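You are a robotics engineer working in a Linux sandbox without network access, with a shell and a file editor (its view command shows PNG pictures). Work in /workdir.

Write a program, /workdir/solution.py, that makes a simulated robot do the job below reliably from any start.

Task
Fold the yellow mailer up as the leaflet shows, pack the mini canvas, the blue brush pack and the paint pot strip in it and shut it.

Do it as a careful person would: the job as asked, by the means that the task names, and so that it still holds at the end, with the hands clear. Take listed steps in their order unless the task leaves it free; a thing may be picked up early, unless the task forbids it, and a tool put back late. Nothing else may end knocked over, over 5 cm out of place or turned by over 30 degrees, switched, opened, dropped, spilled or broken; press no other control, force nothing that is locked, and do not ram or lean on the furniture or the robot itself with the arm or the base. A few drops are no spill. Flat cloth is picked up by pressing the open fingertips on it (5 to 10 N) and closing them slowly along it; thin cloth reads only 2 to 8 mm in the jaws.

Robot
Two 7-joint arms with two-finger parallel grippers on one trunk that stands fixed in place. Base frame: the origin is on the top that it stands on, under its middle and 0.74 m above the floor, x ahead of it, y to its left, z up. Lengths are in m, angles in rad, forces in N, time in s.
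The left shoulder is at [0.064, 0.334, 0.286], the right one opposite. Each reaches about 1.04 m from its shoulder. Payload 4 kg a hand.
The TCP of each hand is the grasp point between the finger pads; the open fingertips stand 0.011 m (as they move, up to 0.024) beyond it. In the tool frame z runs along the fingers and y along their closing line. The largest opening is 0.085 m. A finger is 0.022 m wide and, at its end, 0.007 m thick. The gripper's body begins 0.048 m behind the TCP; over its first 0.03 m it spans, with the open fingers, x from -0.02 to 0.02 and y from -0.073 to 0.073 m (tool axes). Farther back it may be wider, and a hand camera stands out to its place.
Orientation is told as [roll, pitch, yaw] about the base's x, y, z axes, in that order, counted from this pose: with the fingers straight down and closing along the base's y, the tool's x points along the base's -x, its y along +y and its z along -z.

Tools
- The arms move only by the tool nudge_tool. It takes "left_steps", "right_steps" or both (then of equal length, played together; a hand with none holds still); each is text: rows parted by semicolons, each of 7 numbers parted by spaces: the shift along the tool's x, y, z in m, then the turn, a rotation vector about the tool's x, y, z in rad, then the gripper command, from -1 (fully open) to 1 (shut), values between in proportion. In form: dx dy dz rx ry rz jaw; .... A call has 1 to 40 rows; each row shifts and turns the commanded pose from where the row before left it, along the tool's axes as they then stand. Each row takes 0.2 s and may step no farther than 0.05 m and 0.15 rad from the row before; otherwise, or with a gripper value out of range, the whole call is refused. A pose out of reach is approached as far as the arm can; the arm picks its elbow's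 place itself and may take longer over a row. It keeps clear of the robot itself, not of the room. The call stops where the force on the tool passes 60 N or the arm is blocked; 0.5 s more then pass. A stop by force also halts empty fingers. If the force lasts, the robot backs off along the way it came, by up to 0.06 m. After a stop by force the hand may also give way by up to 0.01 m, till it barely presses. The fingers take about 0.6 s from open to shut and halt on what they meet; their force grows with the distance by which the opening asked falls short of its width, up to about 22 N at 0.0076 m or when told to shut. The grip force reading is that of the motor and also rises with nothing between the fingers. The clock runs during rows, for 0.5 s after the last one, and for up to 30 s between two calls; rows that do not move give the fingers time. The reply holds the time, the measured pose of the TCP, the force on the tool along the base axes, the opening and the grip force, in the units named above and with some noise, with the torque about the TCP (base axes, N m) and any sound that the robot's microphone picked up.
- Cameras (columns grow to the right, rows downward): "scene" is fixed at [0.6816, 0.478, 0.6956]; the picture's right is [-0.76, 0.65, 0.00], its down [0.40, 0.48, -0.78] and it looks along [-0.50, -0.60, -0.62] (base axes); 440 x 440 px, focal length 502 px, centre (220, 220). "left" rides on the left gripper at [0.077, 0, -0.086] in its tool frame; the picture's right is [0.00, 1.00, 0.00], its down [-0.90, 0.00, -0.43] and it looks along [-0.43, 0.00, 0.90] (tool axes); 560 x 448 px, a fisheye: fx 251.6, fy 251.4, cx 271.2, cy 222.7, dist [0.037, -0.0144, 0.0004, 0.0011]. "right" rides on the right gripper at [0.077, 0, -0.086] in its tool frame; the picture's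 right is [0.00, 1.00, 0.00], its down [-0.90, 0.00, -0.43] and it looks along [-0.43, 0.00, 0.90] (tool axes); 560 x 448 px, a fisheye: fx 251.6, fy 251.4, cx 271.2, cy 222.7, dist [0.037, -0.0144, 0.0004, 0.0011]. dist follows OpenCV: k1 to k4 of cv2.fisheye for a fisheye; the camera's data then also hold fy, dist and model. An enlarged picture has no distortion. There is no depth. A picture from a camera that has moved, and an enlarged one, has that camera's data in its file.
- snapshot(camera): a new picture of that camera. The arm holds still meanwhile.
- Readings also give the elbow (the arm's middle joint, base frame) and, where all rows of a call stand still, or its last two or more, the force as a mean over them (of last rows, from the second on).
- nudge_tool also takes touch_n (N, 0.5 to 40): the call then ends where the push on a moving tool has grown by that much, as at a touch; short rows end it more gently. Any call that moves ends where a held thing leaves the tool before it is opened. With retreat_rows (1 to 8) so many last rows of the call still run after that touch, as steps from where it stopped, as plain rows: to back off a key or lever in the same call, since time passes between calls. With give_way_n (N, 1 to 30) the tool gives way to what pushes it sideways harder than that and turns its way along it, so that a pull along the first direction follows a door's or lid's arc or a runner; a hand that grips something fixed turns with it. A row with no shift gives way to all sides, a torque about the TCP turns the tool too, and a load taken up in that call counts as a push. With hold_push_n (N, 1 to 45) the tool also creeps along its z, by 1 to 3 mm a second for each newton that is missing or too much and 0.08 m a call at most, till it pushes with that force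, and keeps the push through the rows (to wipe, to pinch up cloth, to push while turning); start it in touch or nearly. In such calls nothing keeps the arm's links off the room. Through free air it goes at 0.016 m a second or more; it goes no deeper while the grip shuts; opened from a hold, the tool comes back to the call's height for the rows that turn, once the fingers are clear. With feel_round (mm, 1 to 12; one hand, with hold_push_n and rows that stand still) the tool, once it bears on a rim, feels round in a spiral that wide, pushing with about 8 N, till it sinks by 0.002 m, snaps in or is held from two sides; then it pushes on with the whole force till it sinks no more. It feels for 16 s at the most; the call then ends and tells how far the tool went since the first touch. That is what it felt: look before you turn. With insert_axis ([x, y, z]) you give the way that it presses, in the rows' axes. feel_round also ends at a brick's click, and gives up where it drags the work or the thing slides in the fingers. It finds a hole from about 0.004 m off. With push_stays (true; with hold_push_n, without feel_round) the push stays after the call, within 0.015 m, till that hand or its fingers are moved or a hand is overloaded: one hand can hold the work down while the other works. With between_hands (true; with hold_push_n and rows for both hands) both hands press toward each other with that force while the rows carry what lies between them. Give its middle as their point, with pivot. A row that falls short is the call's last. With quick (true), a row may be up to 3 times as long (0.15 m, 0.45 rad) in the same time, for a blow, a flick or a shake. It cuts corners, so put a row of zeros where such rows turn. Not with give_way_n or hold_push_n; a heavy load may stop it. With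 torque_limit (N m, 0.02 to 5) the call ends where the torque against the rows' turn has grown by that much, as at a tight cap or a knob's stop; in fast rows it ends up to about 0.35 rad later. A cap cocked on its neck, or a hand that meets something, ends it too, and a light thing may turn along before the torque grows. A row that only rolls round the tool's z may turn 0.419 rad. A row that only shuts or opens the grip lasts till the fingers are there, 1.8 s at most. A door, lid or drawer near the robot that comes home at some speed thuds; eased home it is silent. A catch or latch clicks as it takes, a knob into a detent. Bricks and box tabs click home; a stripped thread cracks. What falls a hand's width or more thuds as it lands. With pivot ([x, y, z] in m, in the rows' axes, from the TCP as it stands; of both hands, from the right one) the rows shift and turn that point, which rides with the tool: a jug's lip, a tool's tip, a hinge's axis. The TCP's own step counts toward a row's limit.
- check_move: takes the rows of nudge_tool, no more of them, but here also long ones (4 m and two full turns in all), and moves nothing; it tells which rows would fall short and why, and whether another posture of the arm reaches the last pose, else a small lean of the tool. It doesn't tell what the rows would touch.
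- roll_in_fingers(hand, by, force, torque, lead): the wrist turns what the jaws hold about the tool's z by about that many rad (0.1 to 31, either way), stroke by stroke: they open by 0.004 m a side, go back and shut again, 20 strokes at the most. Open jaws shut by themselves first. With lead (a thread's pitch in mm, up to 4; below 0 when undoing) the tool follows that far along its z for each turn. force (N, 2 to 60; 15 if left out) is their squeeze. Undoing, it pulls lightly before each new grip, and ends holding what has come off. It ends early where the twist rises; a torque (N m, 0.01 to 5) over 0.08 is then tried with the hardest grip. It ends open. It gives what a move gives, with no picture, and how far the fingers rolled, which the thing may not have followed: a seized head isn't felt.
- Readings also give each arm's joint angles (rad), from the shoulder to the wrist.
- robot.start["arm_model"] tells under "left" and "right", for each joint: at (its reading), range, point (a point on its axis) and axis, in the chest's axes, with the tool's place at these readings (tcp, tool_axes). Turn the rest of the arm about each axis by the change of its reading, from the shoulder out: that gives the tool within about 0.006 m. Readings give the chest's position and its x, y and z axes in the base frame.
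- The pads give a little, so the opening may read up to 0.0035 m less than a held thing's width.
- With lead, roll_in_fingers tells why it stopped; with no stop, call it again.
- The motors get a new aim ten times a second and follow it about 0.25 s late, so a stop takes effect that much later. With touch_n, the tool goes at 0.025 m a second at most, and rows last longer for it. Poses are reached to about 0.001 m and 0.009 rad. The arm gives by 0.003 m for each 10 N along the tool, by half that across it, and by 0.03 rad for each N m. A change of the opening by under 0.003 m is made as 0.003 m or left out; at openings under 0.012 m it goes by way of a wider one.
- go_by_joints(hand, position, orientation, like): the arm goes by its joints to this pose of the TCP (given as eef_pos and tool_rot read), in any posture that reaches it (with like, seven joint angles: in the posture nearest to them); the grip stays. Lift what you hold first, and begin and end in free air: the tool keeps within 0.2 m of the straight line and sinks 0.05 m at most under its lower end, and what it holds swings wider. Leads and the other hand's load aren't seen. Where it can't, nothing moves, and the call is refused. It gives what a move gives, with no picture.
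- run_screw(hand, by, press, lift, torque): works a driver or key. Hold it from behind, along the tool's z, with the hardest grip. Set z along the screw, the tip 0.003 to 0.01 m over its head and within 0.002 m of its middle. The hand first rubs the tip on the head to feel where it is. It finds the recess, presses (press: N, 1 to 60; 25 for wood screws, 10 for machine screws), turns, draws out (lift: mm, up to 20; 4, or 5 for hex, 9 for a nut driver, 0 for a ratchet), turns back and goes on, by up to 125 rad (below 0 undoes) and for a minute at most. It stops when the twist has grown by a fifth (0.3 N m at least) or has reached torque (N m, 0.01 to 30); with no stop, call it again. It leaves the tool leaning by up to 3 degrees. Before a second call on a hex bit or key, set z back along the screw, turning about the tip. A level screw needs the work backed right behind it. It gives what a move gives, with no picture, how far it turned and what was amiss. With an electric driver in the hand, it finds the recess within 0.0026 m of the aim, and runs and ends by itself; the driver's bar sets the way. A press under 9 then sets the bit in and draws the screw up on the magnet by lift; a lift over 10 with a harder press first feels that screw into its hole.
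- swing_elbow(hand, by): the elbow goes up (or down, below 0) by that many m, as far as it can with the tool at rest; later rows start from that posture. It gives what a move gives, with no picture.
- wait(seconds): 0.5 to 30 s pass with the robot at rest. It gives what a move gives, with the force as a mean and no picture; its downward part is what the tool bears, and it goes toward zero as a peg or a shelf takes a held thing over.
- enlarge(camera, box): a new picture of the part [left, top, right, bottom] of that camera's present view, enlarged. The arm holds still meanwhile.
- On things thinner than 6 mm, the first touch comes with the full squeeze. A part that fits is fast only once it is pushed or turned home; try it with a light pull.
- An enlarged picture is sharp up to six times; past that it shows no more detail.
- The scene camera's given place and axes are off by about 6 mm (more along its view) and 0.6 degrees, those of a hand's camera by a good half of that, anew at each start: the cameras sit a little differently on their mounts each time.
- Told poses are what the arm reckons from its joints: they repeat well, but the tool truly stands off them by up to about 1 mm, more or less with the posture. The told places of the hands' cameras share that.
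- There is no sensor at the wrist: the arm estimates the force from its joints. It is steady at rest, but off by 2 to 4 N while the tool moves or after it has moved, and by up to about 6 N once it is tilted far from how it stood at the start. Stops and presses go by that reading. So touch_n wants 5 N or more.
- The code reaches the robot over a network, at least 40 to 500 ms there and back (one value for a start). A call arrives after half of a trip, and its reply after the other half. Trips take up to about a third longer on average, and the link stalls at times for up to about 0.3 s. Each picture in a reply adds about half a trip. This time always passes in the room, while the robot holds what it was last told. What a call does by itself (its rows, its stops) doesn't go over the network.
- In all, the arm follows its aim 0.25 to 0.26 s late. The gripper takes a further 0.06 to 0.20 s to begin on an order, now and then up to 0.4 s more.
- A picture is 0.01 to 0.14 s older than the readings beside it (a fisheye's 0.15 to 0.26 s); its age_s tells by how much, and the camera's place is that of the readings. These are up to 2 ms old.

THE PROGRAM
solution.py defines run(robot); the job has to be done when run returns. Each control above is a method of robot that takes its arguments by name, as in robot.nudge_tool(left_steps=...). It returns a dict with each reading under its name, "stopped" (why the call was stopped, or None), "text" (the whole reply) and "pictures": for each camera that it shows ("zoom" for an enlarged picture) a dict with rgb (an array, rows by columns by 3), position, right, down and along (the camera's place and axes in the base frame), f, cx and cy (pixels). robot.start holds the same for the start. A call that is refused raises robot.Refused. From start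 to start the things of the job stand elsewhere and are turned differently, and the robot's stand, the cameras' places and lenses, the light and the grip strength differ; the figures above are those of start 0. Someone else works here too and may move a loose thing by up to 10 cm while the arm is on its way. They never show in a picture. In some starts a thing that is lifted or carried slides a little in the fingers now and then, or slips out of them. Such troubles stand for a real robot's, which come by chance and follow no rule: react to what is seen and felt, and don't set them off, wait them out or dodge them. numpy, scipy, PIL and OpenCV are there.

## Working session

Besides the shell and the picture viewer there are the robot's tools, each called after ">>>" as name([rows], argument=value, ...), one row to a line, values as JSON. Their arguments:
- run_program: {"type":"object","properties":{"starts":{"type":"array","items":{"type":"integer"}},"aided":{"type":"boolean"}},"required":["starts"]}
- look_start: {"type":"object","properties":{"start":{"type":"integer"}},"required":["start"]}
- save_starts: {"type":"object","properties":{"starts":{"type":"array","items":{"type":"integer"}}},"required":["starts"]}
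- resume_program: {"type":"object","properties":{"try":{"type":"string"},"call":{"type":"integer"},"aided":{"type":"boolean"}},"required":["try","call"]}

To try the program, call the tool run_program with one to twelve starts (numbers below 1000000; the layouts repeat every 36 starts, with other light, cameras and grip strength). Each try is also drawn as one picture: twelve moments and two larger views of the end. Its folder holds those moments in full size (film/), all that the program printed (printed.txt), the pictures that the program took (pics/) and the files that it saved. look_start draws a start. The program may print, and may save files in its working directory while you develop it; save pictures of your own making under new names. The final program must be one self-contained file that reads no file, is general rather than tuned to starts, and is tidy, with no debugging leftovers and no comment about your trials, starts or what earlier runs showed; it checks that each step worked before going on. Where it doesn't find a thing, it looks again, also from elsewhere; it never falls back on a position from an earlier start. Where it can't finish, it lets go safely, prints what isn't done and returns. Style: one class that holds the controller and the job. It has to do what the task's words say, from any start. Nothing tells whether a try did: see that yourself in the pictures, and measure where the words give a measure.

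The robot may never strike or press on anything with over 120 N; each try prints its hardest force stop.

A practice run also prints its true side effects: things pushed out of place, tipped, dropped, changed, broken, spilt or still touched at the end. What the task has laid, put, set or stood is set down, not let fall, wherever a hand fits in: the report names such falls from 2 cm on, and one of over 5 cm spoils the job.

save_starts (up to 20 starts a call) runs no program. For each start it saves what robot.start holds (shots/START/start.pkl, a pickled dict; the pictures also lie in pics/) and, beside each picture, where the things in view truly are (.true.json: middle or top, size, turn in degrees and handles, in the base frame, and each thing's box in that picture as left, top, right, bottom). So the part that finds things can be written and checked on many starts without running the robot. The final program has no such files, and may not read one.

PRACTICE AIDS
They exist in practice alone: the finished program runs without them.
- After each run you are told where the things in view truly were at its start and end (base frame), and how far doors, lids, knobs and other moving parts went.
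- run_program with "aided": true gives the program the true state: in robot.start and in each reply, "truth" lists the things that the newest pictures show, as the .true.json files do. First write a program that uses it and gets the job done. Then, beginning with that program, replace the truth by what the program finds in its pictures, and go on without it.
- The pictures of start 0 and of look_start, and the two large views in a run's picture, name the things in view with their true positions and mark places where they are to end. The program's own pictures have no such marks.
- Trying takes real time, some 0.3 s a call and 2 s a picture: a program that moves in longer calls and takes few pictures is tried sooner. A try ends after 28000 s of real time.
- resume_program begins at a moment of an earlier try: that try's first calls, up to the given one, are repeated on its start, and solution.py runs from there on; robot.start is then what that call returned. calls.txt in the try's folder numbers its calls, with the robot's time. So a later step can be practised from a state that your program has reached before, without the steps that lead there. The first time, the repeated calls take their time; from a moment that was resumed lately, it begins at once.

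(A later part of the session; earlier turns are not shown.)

```bash
cd /workdir; for r in 045_start49 045_start66 047_start37 047_start44 047_start60 047_start69 047_start48; do echo == $r; grep -A16 "^[0-9]* [0-9]* raise_back_wall" runs/$r/log.txt | grep -e "^[0-9]* [0-9]* raise_back" -e "^MEAS" -e "fold_tray<fold L" -e "rise<fold_tray R"| cut -c1-150 | sed 's/raise_back_wall<fold_tray//' | head -8; done
```

```text
== 045_start49
325 654  L tip[100 115 47] e[0 -1 0] F[1 0 0] w2.8
326 662  L tip[101 34 66] e[1 2 5] F[6 6 10] w3.2 bw=62 box(387, -146, 88, 0)
MEASURE back 62 true 61.6 [0, 25304, 21376, 16319, 10801, 6323, 4619, 542, 1206, 1685, 1929, 2169, 5442, 9706]
330 667  L tip[99 13 49] e[-1 1 5] F[1 5 6] w3.2 bw=88
MEASURE back 88 true 87.7 [0, 26371, 22780, 18478, 14521, 10607, 9565, 8295, 6752, 4157, 395, 2755, 4648, 5582]
334 671 rise<fold_tray R tip[-26 -5 58] e[-1 0 -162] F[-1 -1 -1] w53.9 STOP stopped in row 2 (right hand): the held thing left the tool; the commanded
335 673 rise<fold_tray R tip[-26 -4 219] e[0 0 -1] F[0 1 -2] w53.9 box(391, -148, 86, 0)
336 675 fold_tray<fold L tip[99 21 50] e[-1 -5 7] F[1 -4 4] w2.8 row=40 box(379, -146, 87, 0)
== 045_start66
282 513  L tip[100 114 47] e[0 -2 0] F[0 0 -1] w2.9
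283 521  L tip[103 35 65] e[3 3 4] F[6 8 8] w3.6 bw=58 box(390, -145, 87, 0)
MEASURE back 57 true 58.1 [0, 16285, 14374, 12493, 10704, 8232, 4084, 707, 5348, 10098, 12629, 14290, 18490, 24033]
287 525  L tip[100 14 48] e[0 2 3] F[2 7 5] w3.2 bw=85 box(392, -145, 86, 0)
MEASURE back 85 true 85.1 [0, 18210, 17377, 16265, 15840, 15615, 15050, 12413, 9461, 3577, 3339, 6098, 6436, 6531]
291 528 rise<fold_tray R tip[-30 1 43] e[-5 2 -177] F[-3 0 -2] w54.4 STOP stopped in row 2 (right hand): the held thing left the tool; the commanded p
292 530 rise<fold_tray R tip[-25 0 220] e[1 1 0] F[-1 0 -1] w54.4 rbe=86 bw=80 box(397, -151, 84, 3)
293 531 fold_tray<fold L tip[99 23 51] e[0 -5 8] F[-1 0 0] w2.9 row=39 bw=82 box(379, -151, 82, 1)
== 047_start37
223 401  L tip[100 116 47] e[1 0 0] F[1 0 0] w2.7
224 409  L tip[104 39 68] e[4 6 7] F[13 8 17] w4.4 row=44 bw=49 low=44 box(354, -144, 84, 0)
MEASURE back 50 true 48.9 [0, 26824, 20301, 15511, 9871, 4233, 1, 2453, 4800, 7740, 11181, 16347, 27728, 33416]
228 413  L tip[100 16 48] e[0 5 4] F[2 6 5] w2.7 bw=85 box(355, -144, 84, 0)
MEASURE back 85 true 85.3 [0, 18527, 17232, 14924, 12115, 9954, 8207, 6006, 3278, 967, 2147, 7044, 10876, 14714]
232 415 rise<fold_tray R tip[-26 2 69] e[0 0 -150] F[-2 -1 0] w54.4 STOP stopped in row 3 (right hand): the held thing left the tool; the commanded po
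233 417 rise<fold_tray R tip[-26 2 220] e[0 0 0] F[-1 -1 0] w54.4
234 418 fold_tray<fold L tip[99 23 49] e[0 -5 7] F[2 -3 4] w2.7 bw=84 box(349, -145, 83, 0)
== 047_start44
221 498  L tip[99 116 48] e[-1 0 0] F[-1 -1 -1] w2.9
222 506  L tip[101 35 67] e[1 3 6] F[8 6 9] w3.6 bw=60 box(391, -153, 89, 0)
MEASURE back 60 true 60.2 [0, 20983, 18127, 14739, 11664, 8952, 5479, 2, 4841, 10477, 15126, 18897, 23086, 25151]
226 511  L tip[98 13 50] e[-2 2 5] F[2 6 7] w2.9 bw=86
MEASURE back 87 true 86.6 [0, 30152, 30750, 29048, 27089, 24888, 22082, 17783, 11746, 4575, 2110, 7526, 7381, 7371]
230 516 rise<fold_tray R tip[-26 -3 58] e[0 0 -162] F[-2 3 0] w54.8 STOP stopped in row 2 (right hand): the held thing left the tool; the commanded po
231 518 rise<fold_tray R tip[-27 -3 220] e[-1 0 0] F[1 2 -3] w54.8 box(395, -154, 88, 0)
232 519 fold_tray<fold L tip[99 22 50] e[-1 -6 7] F[1 -3 4] w2.9 row=44 box(382, -154, 89, 0)
== 047_start60
287 500  L tip[99 116 48] e[0 0 0] F[0 1 1] w3.2
288 507  L tip[101 33 65] e[1 1 4] F[2 4 7] w3.2 bw=63 box(386, -150, 89, 0)
MEASURE back 63 true 63.3 [0, 28850, 25583, 21424, 17783, 14040, 9436, 1724, 5003, 11458, 17037, 19300, 24090, 27235]
292 511  L tip[100 13 47] e[0 2 2] F[0 5 2] w3.2 rbe=91 bw=89
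MEASURE back 90 true 89.2 [0, 27462, 27541, 26471, 25850, 24998, 23363, 19485, 14397, 7482, 89, 7308, 8728, 10364]
296 513 rise<fold_tray R tip[-28 -4 30] e[-3 3 -190] F[-1 0 0] w54.7 STOP stopped in row 2 (right hand): the held thing left the tool; the commanded p
297 514 rise<fold_tray R tip[-25 -7 221] e[0 -1 1] F[0 0 0] w55.2 box(386, -154, 86, 2)
298 516 fold_tray<fold L tip[100 20 49] e[0 -3 6] F[0 -1 1] w2.8 row=44 bw=88 box(372, -153, 86, 0)
== 047_start69
264 550  L tip[100 115 47] e[0 -1 -1] F[0 0 0] w2.7
265 558  L tip[101 37 68] e[1 4 7] F[8 11 9] w3.4 bw=56 box(389, -195, 88, 0)
MEASURE back 79 true 56.3 [352, 36264, 31482, 26035, 19926, 12632, 4615, 348, 493, 0, 1539, 2270, 6231, 9672]
269 563  L tip[98 14 50] e[-1 3 5] F[4 8 5] w3.0 bw=87 box(389, -196, 88, 0)
MEASURE back 88 true 86.7 [0, 39591, 35932, 30979, 25047, 17370, 9047, 4423, 3819, 2795, 536, 2583, 2483, 1870]
273 567 rise<fold_tray R tip[-26 0 31] e[-2 0 -189] F[2 0 -1] w55.5 STOP stopped in row 2 (right hand): the held thing left the tool; the commanded po
274 568 rise<fold_tray R tip[-24 0 220] e[0 0 0] F[2 0 1] w55.5 rbe=87 box(391, -203, 84, 0)
275 570 fold_tray<fold L tip[97 22 51] e[-3 -4 9] F[-1 -2 2] w2.7 box(376, -203, 83, 0)
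== 047_start48
246 453  L tip[100 115 47] e[0 -1 -1] F[0 3 2] w3.2
247 460  L tip[102 35 64] e[2 3 3] F[9 9 9] w3.6 bw=61 box(347, -142, 88, 0)
MEASURE back 59 true 60.8 [38, 26803, 21978, 18172, 13695, 8985, 4715, 0, 3683, 8363, 12775, 14973, 20759, 23888]
251 464  L tip[101 14 47] e[1 3 2] F[4 10 6] w3.2 bw=87
MEASURE back 86 true 87.1 [0, 21403, 20206, 18333, 15085, 11545, 9125, 5639, 3897, 1194, 2178, 9218, 12004, 14218]
255 467 rise<fold_tray R tip[-26 -2 41] e[-3 1 -179] F[-5 -1 2] w54.7 STOP stopped in row 3 (right hand): the held thing left the tool; the commanded 
256 469 rise<fold_tray R tip[-20 -2 207] e[3 1 -12] F[0 0 -2] w54.7 row=44 box(349, -148, 85, 2)
257 470 fold_tray<fold L tip[99 24 48] e[-1 -3 5] F[2 0 2] w2.9 rbe=88 bw=86 box(335, -147, 85, 0)
```

```bash
cd /workdir; ls; ls dev dev/states | head -120; wc -l dev/job.py; cat solution.py; cat dev/harness.py
```

```text
dev
pics
runs
shots
solution.py
start0
dev:
__pycache__
brush.py
brush2.py
brush3.py
f.sh
harness.py
job.py
job_044.py
job_045.py
job_047.py
job_v1.py
job_v2.py
kin.py
l.sh
layouts.py
lib0.py
lib1.py
log.sh
map.py
mon.sh
mont.py
post.py
pre.py
s.sh
see.py
state.py
state_s.py
states
t1.py
t2.py
vis.py
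wrapper.py
z.sh

dev/states:
037_start14_47.pkl
037_start7_233.pkl
037_start7_266.pkl
037_start7_274.pkl
041_start12_206.pkl
041_start12_228.pkl
041_start12_230.pkl
041_start12_357.pkl
041_start14_446.pkl
041_start14_467.pkl
041_start7_218.pkl
041_start7_239.pkl
041_start7_241.pkl
044_start37_s.pkl
044_start40_s.pkl
044_start43_s.pkl
044_start44_s.pkl
044_start49_s.pkl
044_start60_s.pkl
044_start66_s.pkl
044_start69_s.pkl
045_start37_141.pkl
1204 dev/job.py
import sys; sys.path.insert(0,'/workdir/dev')
from harness import *
def run(robot):
    Dev(robot).go()
import sys, pickle, os, re, time, traceback
sys.path.insert(0,'/workdir/dev')
import numpy as np
from job import *
import job
np.set_printoptions(precision=4,suppress=True,linewidth=200)
NAME={'front':'front wall','back':'back wall','lid':'lid','tuck':'tuck flap'}
for sd,w in ((1,'right'),(-1,'left')):
    NAME.update({('front ear',sd):w+' front ear',('back ear',sd):w+' back ear',('outer',sd):w+' outer wall',('top',sd):w+' wall top',('inner',sd):w+' inner wall',('wing',sd):w+' lid wing'})
KEEP=('aim','clicks','mounts','place','angles','slack','items','free','tall','zone','edge','stack','sites')
def short(n): return ''.join(w[0] for w in NAME[n].split())
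import cv2, glob
def pack_reply(r):
    r=dict(r)
    if 'pictures' in r: r['pictures']={k:dict(p,rgb=cv2.imencode('.png',np.asarray(p['rgb'],np.uint8))[1]) for k,p in r['pictures'].items()}
    return r
def unpack_reply(r):
    r=dict(r)
    if 'pictures' in r: r['pictures']={k:dict(p,rgb=cv2.imdecode(p['rgb'],1)) for k,p in r['pictures'].items()}
    return r
def stream(run):
    f=open(sorted(glob.glob('/workdir/runs/%s*'%run))[0]+'/replies.pkl','rb'); out=[]
    while True:
        try: out.append(pickle.load(f))
        except EOFError: return out
class Ended(BaseException): pass
class Tape:
    """Records replies; replays the first n of an earlier run."""
    def __init__(s,robot,run=None,n=0):
        s.robot=robot; s.rec=stream(run) if run else None; s.n=n; s.i=0
        s.Refused=robot.Refused if robot else KeyError
        s.start=unpack_reply(s.rec[0][1]) if run else robot.start
        s.f=open('replies.pkl','wb') if robot else None
        s.put('start',pack_reply(s.start))
    def put(s,*x):
        if s.f: pickle.dump(x,s.f); s.f.flush()
    def __getattr__(s,name):
        def f(**k):
            if s.i<s.n:
                if s.i+1>=len(s.rec): raise Ended()
                s.i+=1; nm,r=s.rec[s.i][:2]
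                if nm!=name: raise Ended('replay differs at %d: %s, was %s'%(s.i,name,nm))
                s.put(*s.rec[s.i]); return unpack_reply(r)
            if not s.robot: raise Ended()
            r=getattr(s.robot,name)(**k); s.i+=1; s.put(name,pack_reply(r),k); return r
        return f
class Dev(Packer):
    cheat=False
    def __init__(s,robot,run=None,n=0):
        robot=Tape(robot,run,n)
        s.T={}; s.seen={}; s.f=open('log.txt','w'); s.n=0; s.t0=time.time(); s.rec=[]; s.states={}
        job.print=lambda *a: s.log('PRINT',*a)
        super().__init__(robot); s.take(robot.start)
    def log(s,*a): print(*a,file=s.f,flush=True)
    def take(s,r):
        if 'truth' in r:
            s.seen={t['name'].replace('yellow mailer ',''):t for t in r['truth']}; s.T.update(s.seen)
    def where(s,k=2):
        fr=sys._getframe(2); names=[]
        while fr and fr.f_code.co_name!='run':
            if fr.f_code.co_name not in ('move','shift','call','<lambda>','<listcomp>','<genexpr>','locate','snapshot','travel','work','go','crease'): names.append(fr.f_code.co_name)
            fr=fr.f_back
        return '<'.join(names[:k])
    def call(s,name,**k):
        q0={h:s.state[h+'_joint angles'] for h in SIDE}
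        r=super().call(name,**k); s.take(r); s.n+=1
        o='%d %.0f %s'%(s.n,s.state['t'],s.where()); A=turn(EZ*s.place[2])
        for h in ('left','right'):
            if h+'_steps' in k and name=='nudge_tool':
                p,R,w=s.pose(h); a=sys._getframe(1).f_locals.get('part',[s.aim[h]])[-1]
                tip=A.T@(p+R[:,2]*tip_reach(w)-[*s.place[:2],0])
                o+=' %s tip%s e%s F%s w%.1f'%(h[0].upper(),np.round(tip*1000).astype(int),np.round(A.T@(p-a[0])*1000).astype(int),np.round(A.T@r[h+'_contact_force']).astype(int),w*1000)
        if name!='nudge_tool': o+=' '+name
        if name in ('swing_elbow','go_by_joints'): o+=' %s %s -> %s'%(k['hand'],np.round(q0[k['hand']],1),np.round(r[k['hand']+'_joint angles'],1))
        if r.get('stopped'): o+=' STOP '+r['stopped'][:110]
        ex=[l[:200] for l in r['text'].split('\n') if not l.startswith(('t:','left_','right_','left joints','right joints','chest','stop')) and l.strip()]
        if ex and name not in('snapshot','enlarge'): o+=' '+str(ex)
        An={''.join(w[0] for w in n.split()):round(t['now']) for n,t in s.seen.items() if 'now' in t}
        old=getattr(s,'A',{}); ch={n:v for n,v in An.items() if abs(v-old.get(n,0))>=2}; s.A={**old,**ch}
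        if ch: o+=' '+' '.join('%s=%d'%kv for kv in ch.items())
        m=s.seen.get('yellow mailer'); mm=m and (round(m['centre'][0]*1000),round(m['centre'][1]*1000),round(m['yaw']),m['tilt'])
        if mm and mm!=getattr(s,'mm',None): o+=' box%s'%(mm,); s.mm=mm
        for n in ITEMS:
            t=s.seen.get(n); v=t and np.array([*(np.array(t['centre'])*1000),t['yaw'],t['tilt']]).round().astype(int)
            if t and (not hasattr(s,n) or abs(v-getattr(s,n)).max()>2): o+=' %s%s'%(n.split()[1],v); setattr(s,n,v)
        s.log(re.sub(' +',' ',o).replace('[ ','['))
        return r
    def truth(s):
        m=s.T.get('yellow mailer')
        if not m: return None,{}
        pl=np.r_[m['centre'][:2],m['yaw']*DEG]
        f=s.seen.get('front wall') or s.seen.get('back wall')
        return pl,{n:s.T[t]['now'] for n,t in NAME.items() if t in s.T}
    def fit(s,pictures,cameras=()):
        before=dict(place=s.place,angles=dict(s.angles),slack=dict(s.slack),mounts=dict(s.mounts))
        k=super().fit(pictures,cameras); pl,an=s.truth()
        if pl is not None:
            e=(s.place-pl); e=np.r_[e[:2]@turn(EZ*pl[2])[:2,:2]*1000,wrap(e[2])/DEG]
            s.log('FIT',s.where(3),k,np.round(e,1),' '.join('%s %d/%d'%(short(n),round(s.angles[n]),round(an[n])) for n in an if abs(an[n]-s.angles[n])>3))
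            if s.cheat: s.place=pl; s.angles={**s.angles,**{n:v for n,v in an.items() if n in s.slack}}
        else: s.log('FIT',s.where(3),k,np.round(s.place*[1000,1000,1/DEG],1),' '.join('%s %d'%(short(n),round(s.angles[n])) for n in s.slack if s.slack[n]>1))
        return k
    def measure(s,name,expected):
        s.costs=[]; a=super().measure(name,expected); s.log('MEASURE',name,round(a),'true',s.T.get(NAME[name],{}).get('now'),[int(c-min(s.costs)) for c in s.costs]); return a
    def mismatch(s,*a):
        c=super().mismatch(*a); s.costs.append(c); return c
    def find(s,name,picture,centre,half,base=0.0):
        l,p=super().find(name,picture,centre,half,base); t=s.T.get(name)
        if l>0.8: s.log('FIND',name,'%.2f'%l,np.round(p*[1000,1000,1/DEG]),t and np.round(np.r_[(p[:2]-t['centre'][:2])*1000,(p[2]/DEG-t['yaw']+90)%180-90]))
        return l,p
    def choose(s,c):
        r=super().choose(c); s.log('CHOSE',r[0],np.round(r[1][-1][0],3),r[2:],'n',len(r[1]),'top %.2f'%max(p[0][2] for p in r[1])); return r
    def let_go(s):
        s.log('FAILED',traceback.format_exc()[-700:]); super().let_go()
    def go(s,f=None):
        try: (f or s.work)(); s.log('DONE')
        except (Exception,Ended) as e: s.log('FAILED',traceback.format_exc()[-900:])
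        s.log('real',round(time.time()-s.t0))
    def load(s,run,n):
        d=pickle.load(open('/workdir/dev/states/%s_%d.pkl'%(run,n),'rb'))
        for a in KEEP: setattr(s,a,d.get(a,getattr(s,a)))
        s.robot.start=dict(s.robot.start,pictures=d['pictures']); s.n=n; s.T=d['T']
        s.take(s.state)
    def angs(s,*names):
        s.log('   ANG',' '.join('%s=%.1f'%(short(n),s.T[NAME[n]]['now']) for n in names if NAME[n] in s.T))
```

```bash
cd /workdir; sed -n 1,420p dev/job.py
```

```text
"""Folds the yellow mailer, packs the three art things in it and shuts it.

The mailer's frame has its origin under the middle of the floor, y toward the lid and x along the front wall.
A pose is (TCP position, tool axes, opening); a place on the table is (x, y, yaw).
"""
import contextlib
import itertools
import re

import cv2
import numpy as np
from scipy.optimize import least_squares
from scipy.spatial import cKDTree
from scipy.spatial.transform import Rotation

DEG = np.pi / 180
EX, EY, EZ = np.eye(3)
OPEN = 0.085
WRIST = 0.31
REACH = 0.72
FINGER = 0.011
HALF = 0.0015
LOW = 0.07
HIGH = 0.32
GIVE = 0.0005
CELL = 0.005
HAND = {1: 'left', -1: 'right'}
SIDE = {'left': 1, 'right': -1}
SHOULDER = {'left': np.array([0.064, 0.334, 0.286]), 'right': np.array([0.064, -0.334, 0.286])}
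RECTANGLE = np.array([[1, 1], [-1, 1], [-1, -1], [1, -1]])
PILLARS = np.array([[0, 0], [0.062, 0.334], [0.062, -0.334]])
LID_CREASE = np.array([0, 0.0653, 0.0764])
ITEMS = {'mini canvas': (0.080, 0.054, 0.016),
         'blue brush pack': (0.140, 0.034, 0.016),
         'paint pot strip': (0.143, 0.027, 0.018)}
# The table, the card and the brush pack as grounds for an item: colour, and how many mm of it show round the item.
GROUNDS = [((80, 92, 106), 9), ((140, 105, 35), 9), ((40, 55, 85), 1)]
# The way of the fingertip that rolls a side wall: x and z in mm, the hand's lean in degrees, the opening in mm.
ROLL = [(190, 90, 45, 83), (158, 120, 45, 83), (124, 132, 45, 83), (88, 134, 45, 83), (64, 127, 45, 83), (50, 115, 45, 83),
        (38, 93, 32, 82), (36.5, 66, 15, 73), (44, 46.5, 0, 62), (53.4, 34, 0, 52.6), (61.5, 27, 0, 44.5), (68, 25, 0, 38),
        (75, 24, 0, 31), (82, 24, 0, 24), (89, 25, 0, 17), (95, 26, 0, 10), (105, 27, 0, 0)]
# Balls that fill the hand: x and y from the fingertips' middle, height over them, radius.
HULL = np.array([(0, 0.05, 0.055, 0.024), (0, -0.05, 0.055, 0.024), (0, 0.05, 0.09, 0.026), (0, -0.05, 0.09, 0.026),
                 (0.077, 0, 0.105, 0.032), (0.07, 0, 0.16, 0.04), (-0.035, 0, 0.12, 0.032), (0, 0, 0.15, 0.048),
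                 (0, 0, 0.22, 0.048), (0, 0, 0.29, 0.052)])


# ---- geometry ----

def turn(vector):
    return Rotation.from_rotvec(vector).as_matrix()


def wrap(angle):
    return (angle + np.pi) % (2 * np.pi) - np.pi


def first(row):
    return row[0]


def unit(vector):
    return np.asarray(vector, float) / np.linalg.norm(vector)


def tilted(a, b, degrees):
    """The direction a, swung by so many degrees toward b."""
    return np.asarray(a) * np.cos(degrees * DEG) + np.asarray(b) * np.sin(degrees * DEG)


def tool_axes(along, camera):
    z = unit(along)
    x = unit(camera - z * (z @ camera))
    return np.column_stack([x, np.cross(z, x), z])


def tip_reach(width):
    """How far the fingertips stand beyond the TCP at this opening."""
    return np.sqrt(0.0575 ** 2 - (width / 2 - 0.0057) ** 2) - 0.033


def placed(place, points):
    """Points of a thing's own frame in the base frame."""
    return np.asarray(points) @ turn(EZ * place[2]).T + [place[0], place[1], 0]


def moved(pose, old, new):
    """The pose carried along with a thing that goes from one place to another."""
    return placed([*new[:2], new[2] - old[2]], pose[0] - [*old[:2], 0]), turn(EZ * (new[2] - old[2])) @ pose[1], pose[2]


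def raised(pose, height):
    return (np.array([*pose[0][:2], max(height, pose[0][2])]), *pose[1:])


def grid(centre, half, step):
    x, y = (np.arange(-(h // step), h // step + 1) * step for h in np.broadcast_to(half, 2))
    return np.stack(np.meshgrid(centre[0] + x, centre[1] + y, indexing='ij'), -1)


def lifted(cells, height):
    return np.concatenate([cells, np.full((*cells.shape[:-1], 1), height)], -1)


def blank():
    """The mailer's panels, each with its parent, a point of its crease, the crease's axis and points of its rim."""
    def whole(half):
        return half + [(-x, y) for x, y in half[::-1]]

    ear = [(99.8, 67), (159.4, 67), (159.4, 120.5), (133, 134.5), (99.8, 137)]
    inner = [(185.1, -61.5), (258, -58), (260, -34), (258, -15), (258, 15), (260, 34), (258, 58), (185.1, 61.5)]
    wing = [(92, 143), (112, 147), (130, 159), (144.5, 175), (158, 195), (158, 234), (92, 257)]
    panels = {
        'floor': (None, (0, 0), (0, 0), whole([(103.4, -64), (103.4, 64)])),
        'front': ('floor', (0, -64), (0, -1), whole([(0, -127.5), (8, -130.5), (11, -138.5), (99.8, -138.5), (99.8, -64)])),
        'back': ('floor', (0, 64), (0, 1), whole([(99.8, 64), (99.8, 138.9)])),
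        'lid': ('back', (0, 138.9), (0, 1), whole([(92, 138.9), (92, 263.6)])),
        'tuck': ('lid', (0, 263.6), (0, 1), whole([(87.4, 263.6), (87.4, 312), (81.5, 326.5), (67, 332)]))}
    for side in HAND:
        for name, parent, crease, rim in (
                ('front ear', 'front', 99.8, [(x, -y) for x, y in ear]),
                ('back ear', 'back', 99.8, ear),
                ('outer', 'floor', 103.4, [(103.4, -65.5), (178.3, -65.5), (178.3, 65.5), (103.4, 65.5)]),
                ('top', ('outer', side), 178.3, [(178.3, -65.5), (185.1, -65.5), (185.1, 65.5), (178.3, 65.5)]),
                ('inner', ('top', side), 185.1, inner),
                ('wing', 'lid', 92, wing)):
            panels[name, side] = (parent, (side * crease, 0), (side, 0), [(side * x, y) for x, y in rim])
    for name, (parent, crease, out, corners) in panels.items():
        corners = lifted(np.array(corners) / 1000, 0)
        rim = np.vstack([np.linspace(a, b, int(np.linalg.norm(b - a) / 0.007) + 2)
                         for a, b in zip(corners, np.roll(corners, -1, 0)) if np.any(a != b)])
        panels[name] = (parent, np.array([*crease, 0]) / 1000, np.cross([*out, 0], EZ), rim)
    return panels


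PANELS = blank()


def rims(place, angles, eye=EZ):
    """The rim of each panel, on the face that is turned to the eye."""
    frames, result = {None: (turn(EZ * place[2]), np.array([*place[:2], HALF]))}, []
    folds = turn([panel[2] * angles[name] * DEG for name, panel in PANELS.items()])
    for fold, (name, (parent, crease, _, rim)) in zip(folds, PANELS.items()):
        axes, origin = frames[parent]
        axes, origin = frames[name] = axes @ fold, origin + axes @ (crease - fold @ crease)
        result.append(origin + (rim + EZ * np.copysign(HALF, (eye - origin) @ axes[:, 2])) @ axes.T)
    return result


def spots(place, angles, shares):
    """Points spread over the panels, at these shares of the way from their middles to their rims."""
    return np.vstack([rim.mean(0) + share * (rim[::5] - rim.mean(0)) for rim in rims(place, angles) for share in shares])


# ---- pictures ----

def project(picture, points, mount):
    """Where these points show in the picture; mount is the camera's shift and turn from its told pose."""
    axes = np.column_stack([picture['right'], picture['down'], picture['along']])
    seen = ((points - picture['position']) @ axes - mount[:3]) @ turn(mount[3:])
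    off = np.hypot(seen[..., 0], seen[..., 1]) + 1e-9
    angle = np.arctan2(off, seen[..., 2])
    if 'dist' in picture:
        radius = angle * np.polyval([*picture['dist'][::-1], 1], np.minimum(angle, 1.4) ** 2)
    else:
        radius = np.tan(np.minimum(angle, 1.4))
    focal = [picture['f'], picture.get('fy', picture['f'])]
    return seen[..., :2] * (radius / off)[..., None] * focal + [picture['cx'] - 0.5, picture['cy'] - 0.5]


def sample(image, pixels):
    return cv2.remap(image, pixels.astype(np.float32), None, cv2.INTER_LINEAR)


def hues(rgb):
    """Warmth, green tint and brightness, on a scale on which the light only adds a constant."""
    return np.log(rgb + 4) @ np.float32([[1, -0.6, 0], [0, 1.2, 0.8], [-1, -0.6, 0]])


def classify(picture):
    """Adds to a picture how yellow each pixel is, and which pixels show card, the blue table or something pale."""
    rgb = cv2.GaussianBlur(np.asarray(picture['rgb'], np.float32), (0, 0), 0.8)
    warmth, tint, _ = hues(rgb).transpose(2, 0, 1)
    card = (warmth > 0.6) & (tint > 0.27)
    plain = (abs(tint) < 0.12) & (rgb[..., 2] > 56)
    table = plain & (abs(warmth + 0.2) < 0.35)
    table &= warmth < np.percentile(np.r_[warmth[table], 0], 25) + 0.22
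    pale = plain & ~table & (abs(warmth - 0.2) < 0.45) & (rgb[..., 1] > np.median(np.r_[rgb[table][:, 1], 100]))
    return dict(picture, colour=rgb, tone=rgb @ np.float32([0.5, 0.5, -1]),
                card=np.float32(card), table=np.float32(table), pale=np.float32(pale))


def outlines(picture, place, angles, mount):
    parts = rims(place, angles, picture['position'])
    return np.split(project(picture, np.vstack(parts), mount), np.cumsum([len(part) for part in parts[:-1]]))


def filled(shape, polygons):
    mask = np.zeros(shape, np.uint8)
    for polygon in polygons:
        cv2.fillPoly(mask, [np.int32(np.round(polygon * 8))], 1, shift=3)
    return mask


def card_edges(picture, polygons, reach):
    """Seeks card against table across the expected silhouette: at which rim points, their normals, and the edge."""
    points = np.vstack(polygons)
    before, after = (np.vstack([np.roll(polygon, k, 0) for polygon in polygons]) - points for k in (1, -1))
    normals = (before - after)[:, ::-1] * [1, -1]
    normals /= np.linalg.norm(normals, axis=1, keepdims=True) + 1e-9
    across = points[:, None] + normals[:, None] * np.array([-6, -2.5, 2.5, 6])[:, None]
    covered = sample(filled(picture['tone'].shape, polygons), across).astype(int)
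    outer = (abs(covered @ [1, 1, -1, -1]) == 2) & (np.sum(before * after, 1) < -1)
    normals *= (covered[:, 1] - covered[:, 2])[:, None]
    steps = np.arange(-reach - 3, reach + 4)
    lines = points[:, None] + normals[:, None] * steps[:, None]
    card, table = sample(picture['card'], lines), sample(cv2.dilate(picture['table'], np.ones((5, 5))), lines)
    drop = -np.gradient(sample(picture['tone'], lines), axis=1)
    fits = (card[:, :-6] > 0.9) & (card[:, 6:] < 0.1) & (table[:, 6:] > 0.9)
    fits &= drop[:, 3:-3] >= np.maximum(drop[:, 2:-4], drop[:, 4:-2])
    score = fits * drop[:, 3:-3] / (1 + abs(steps[3:-3]) / reach)
    found = np.flatnonzero(outer & (score.max(1) > 4))
    best = score[found].argmax(1) + 3
    a, b, c = (drop[found, best + k] for k in (-1, 0, 1))
    offset = steps[best] + (c - a) / (2 * (2 * b - a - c) + 1e-6)
    return found, normals[found], points[found] + normals[found] * offset[:, None]


def pattern(name, x, y, base):
    """The colours of an item's top and of what it lies on at this height, at these places of its own frame (mm)."""
    ground, margin = GROUNDS[np.searchsorted([0.001, 0.03], base)]
    rgb = np.zeros((*x.shape, 3), np.float32) + np.float32(ground)
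    length, width, _ = np.array(ITEMS[name]) * 500
    top = (abs(x) < length) & (abs(y) < width)
    if name == 'mini canvas':
        rgb[top] = 235, 230, 215
        rgb[np.hypot(abs(x) - 14, (y + 4) / 1.3) < 9] = 235, 205, 105
        rgb[np.hypot(np.minimum(abs(x - 2), abs(abs(x + 1) - 27)), (y - 12) / 1.6) < 4.5] = 115, 120, 85
    elif name == 'blue brush pack':
        rgb[top] = 50, 88, 145
        rgb[(abs(x + 36) < 27) & (abs(y) < 10) | (abs(x - 32) < 31) & (abs(y) < 5)] = 115, 128, 160
    else:
        for k, colour in enumerate(((230, 205, 80), (92, 122, 178), (105, 145, 82), (225, 152, 148), (228, 228, 215))):
            rgb[np.hypot(x - 29 * (k - 2), y) < width] = colour
    return rgb, (abs(x) < length + margin) & (abs(y) < width + margin)


def match(name, view, cells, yaws, base):
    """The best likeness of an item in a view from above, and its place."""
    def soft(rgb):
        return hues(cv2.GaussianBlur(rgb, (0, 0), 0.0025 / step))

    step, best = cells[1, 0, 0] - cells[0, 0, 0], (0, np.zeros(3))
    view, own = soft(view), grid((0, 0), ITEMS[name][0] / 2 + 0.012, step)
    for yaw in yaws:
        rgb, mask = pattern(name, *(own @ turn(EZ * yaw)[:2, :2] * 1000).transpose(2, 0, 1), base)
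        score = cv2.matchTemplate(view, soft(rgb), cv2.TM_CCOEFF_NORMED, mask=np.float32(mask))
        score[~(abs(score) <= 1)] = 0
        row, column = np.unravel_index(score.argmax(), score.shape)
        if score[row, column] > best[0]:
            best = score[row, column], np.r_[cells[row + len(own) // 2, column + len(own) // 2], yaw]
    return best


class Packer:
    def __init__(self, robot):
        self.robot = robot
        self.state = robot.start
        self.aim = {hand: self.pose(hand) for hand in SIDE}
        self.clicks = 0
        self.mounts = {camera: np.zeros(6) for camera in ('left', 'right', 'scene')}
        self.place = np.array([0.25, 0.0, 0.0])
        self.angles = dict.fromkeys(PANELS, 0.0)
        self.slack = {}
        self.items = {}
        self.cells = grid((0.27, 0), (0.45, 0.95), CELL)
        self.free = self.tall = self.zone = np.zeros(self.cells.shape[:2], bool)
        self.edge = self.sites = None
        self.stack = 0.0

    # ---- arms ----

    def call(self, name, **arguments):
        reply = getattr(self.robot, name)(**arguments)
        if 'left_eef_pos' in reply:
            self.state = reply
        self.clicks += sum(line.count('click') for line in reply['text'].splitlines() if line.startswith('heard'))
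        return reply

    def pose(self, hand):
        axes = Rotation.from_euler('xyz', self.state[hand + '_tool_rot']).as_matrix() @ np.diag([-1., 1, -1])
        return np.array(self.state[hand + '_eef_pos']), axes, min(self.state[hand + '_gripper_width'], OPEN)

    def resync(self, hand):
        self.aim[hand] = self.pose(hand)[:2] + self.aim[hand][2:]

    @staticmethod
    def divide(start, way, step):
        """The way in pieces that are short enough for one row each."""
        poses = [start]
        for q, to, width in way:
            p, axes, _ = poses[-1]
            spin = Rotation.from_matrix(axes.T @ to).as_rotvec()
            n = max(1, int(np.ceil(max(np.linalg.norm(q - p) / step, np.linalg.norm(spin) / 0.14))))
            poses += [(p + (q - p) * k / n, axes @ turn(spin * k / n), width) for k in range(1, n + 1)]
        return poses[1:]

    @staticmethod
    def rows(poses):
        return ';'.join('%.6f %.6f %.6f %.6f %.6f %.6f %.3f' % (
            *(axes.T @ (q - p)), *Rotation.from_matrix(axes.T @ to).as_rotvec(), 1 - 2 * width / OPEN)
            for (p, axes, _), (q, to, width) in zip(poses, poses[1:]))

    def move(self, hand, way, step=0.045, **options):
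        """Takes the hand through these poses, or with touch_n up to a touch; tells whether it touched."""
        way = self.divide(self.aim[hand], way, step)
        while way:
            part, way = way[:40], way[40:]
            reply = self.call('nudge_tool', **{hand + '_steps': self.rows([self.aim[hand]] + part)}, **options)
            self.aim[hand], stop = part[-1], reply['stopped']
            if not stop and 'out of reach' not in reply['text']:
                continue
            self.resync(hand)
            if not stop:
                if np.linalg.norm(self.aim[hand][0] - part[-1][0]) > 0.008:
                    raise RuntimeError('the %s hand fell short' % hand)
                way = self.divide(self.aim[hand], way, 0.045)
            elif 'left the tool' in stop:
                row = re.search(r'row (\d+)', stop)
                way = self.divide(self.aim[hand], part[int(row.group(1)) - 1 if row else -1:] + way, 0.045)
            elif 'touch_n' in options:
                return True
            else:
                raise RuntimeError('the %s hand was %s' % (hand, stop))
        return False

    def shift(self, hand, by, **options):
        p, axes, width = self.aim[hand]
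        return self.move(hand, [(p + by, axes, width)], **options)

    def grip(self, hand, width):
        self.move(hand, [(*self.aim[hand][:2], width)])

    @staticmethod
    def polar(hand, pose):
        """The wrist's distance and bearing from the shoulder, the height, the hand's yaw from that bearing, its lean."""
        p, axes, _ = pose
        wrist = p - WRIST * axes[:, 2] - SHOULDER[hand]
        bearing = np.arctan2(wrist[1], wrist[0])
        lean = np.cross(-EZ, axes[:, 2])
        lean *= np.arccos(np.clip(-axes[2, 2], -1, 1)) / (np.linalg.norm(lean) + 1e-12)
        x = turn(-lean) @ axes[:, 0]
        return np.array([np.hypot(*wrist[:2]), bearing, p[2], wrap(np.arctan2(x[1], x[0]) - bearing), *lean[:2]])

    def swing(self, hand, start, end, bulge=0.0):
        """A way that takes the wrist round its shoulder, not far ahead, and never turns it through its stop."""
        a, b = self.polar(hand, start), self.polar(hand, end)
        wound = -SIDE[hand] * self.state[hand + '_joint angles'][6]
        a[3] = wound + wrap(a[3] - wound)
        n = int(max(abs(bulge) / 0.015, *np.abs(b - a) / [0.04, 0.08, 0.04, 0.12, 0.12, 0.12])) + 1
        way, limit = [], max(0.5, start[0][0], end[0][0])
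        for share in np.linspace(0, 1, n + 1)[1:]:
            radius, bearing, height, yaw, *lean = a + share * (b - a)
            radius = np.clip(radius + bulge * np.sin(share * np.pi), min(radius, 0.28), max(radius, 0.66))
            axes = turn([*lean, 0]) @ tool_axes(-EZ, tilted(EX, EY, (yaw + bearing) / DEG))
            p = SHOULDER[hand] + radius * tilted(EX, EY, bearing / DEG) + WRIST * axes[:, 2]
            way.append((np.array([min(p[0], limit), p[1], height]), axes, end[2]))
        return way

    def rise(self, hand, height):
        """Takes the hand straight up to this height, or as high as the arm reaches there."""
        p, axes, _ = self.aim[hand]
        wrist = p - WRIST * axes[:, 2] - SHOULDER[hand]
        height = min(height, p[2] - wrist[2] + np.sqrt(max(0, REACH ** 2 - wrist[:2] @ wrist[:2])))
        if self.pose(hand)[0][2] < height - 0.003:
            self.move(hand, [raised(self.aim[hand], height)])
        self.resync(hand)

    def descent(self, hand, pose, over):
        """The way across at the height `over` and down to the pose, slowly at the end."""
        way = self.swing(hand, self.aim[hand], raised(pose, over))
        if pose[0][2] < over:
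            way += [raised(pose, min(pose[0][2] + gap, over)) for gap in (0.03, 0.02, 0.01, 0)]
        return way

    def travel(self, hand, pose, over):
        self.rise(hand, over)
        self.move(hand, self.descent(hand, pose, over))

    def reaches(self, hand, way):
        way = [self.aim[hand]] + way[::-(len(way) // 20 + 1)][::-1]
        return 'every row is in reach' in self.call('check_move', **{hand + '_steps': self.rows(way)})['text']

    def raise_elbow(self, hand):
        """Brings the elbow back over the line from the shoulder to the wrist where it has drifted off."""
        bearing = self.polar(hand, self.aim[hand])[1]
        if abs((self.state[hand + '_elbow'] - SHOULDER[hand]) @ tilted(EY, -EX, bearing / DEG)) > 0.06:
            self.call('swing_elbow', hand=hand, by=0.3)

    def unwind(self, hand):
        """Gives the arm its plain posture again; for an upright hand in free air."""
        self.raise_elbow(hand)
        if abs(self.state[hand + '_joint angles'][2]) > 0.4:
            _, bearing, _, yaw, *_ = self.polar(hand, self.aim[hand])
            with contextlib.suppress(self.robot.Refused):
                self.call('go_by_joints', hand=hand, position=self.state[hand + '_eef_pos'],
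                          orientation=self.state[hand + '_tool_rot'],
                          like=[-SIDE[hand] * bearing, 0.2, 0, 1.55, 0, 1.4, -SIDE[hand] * yaw])
            self.resync(hand)

    def hover(self, hand, x, y, height=HIGH, yaw=0):
        """Brings the open hand upright over this point, its camera on the side given by yaw."""
        pose = np.array([x, y, height]), tool_axes(-EZ, tilted(EX, EY, yaw)), OPEN
        if np.linalg.norm(self.aim[hand][0] - pose[0]) + np.linalg.norm(self.aim[hand][1] - pose[1]) > 0.03:
            self.travel(hand, pose, height)
            self.unwind(hand)

    def park(self, hand):
        self.hover(hand, 0.35, SIDE[hand] * 0.52)
```

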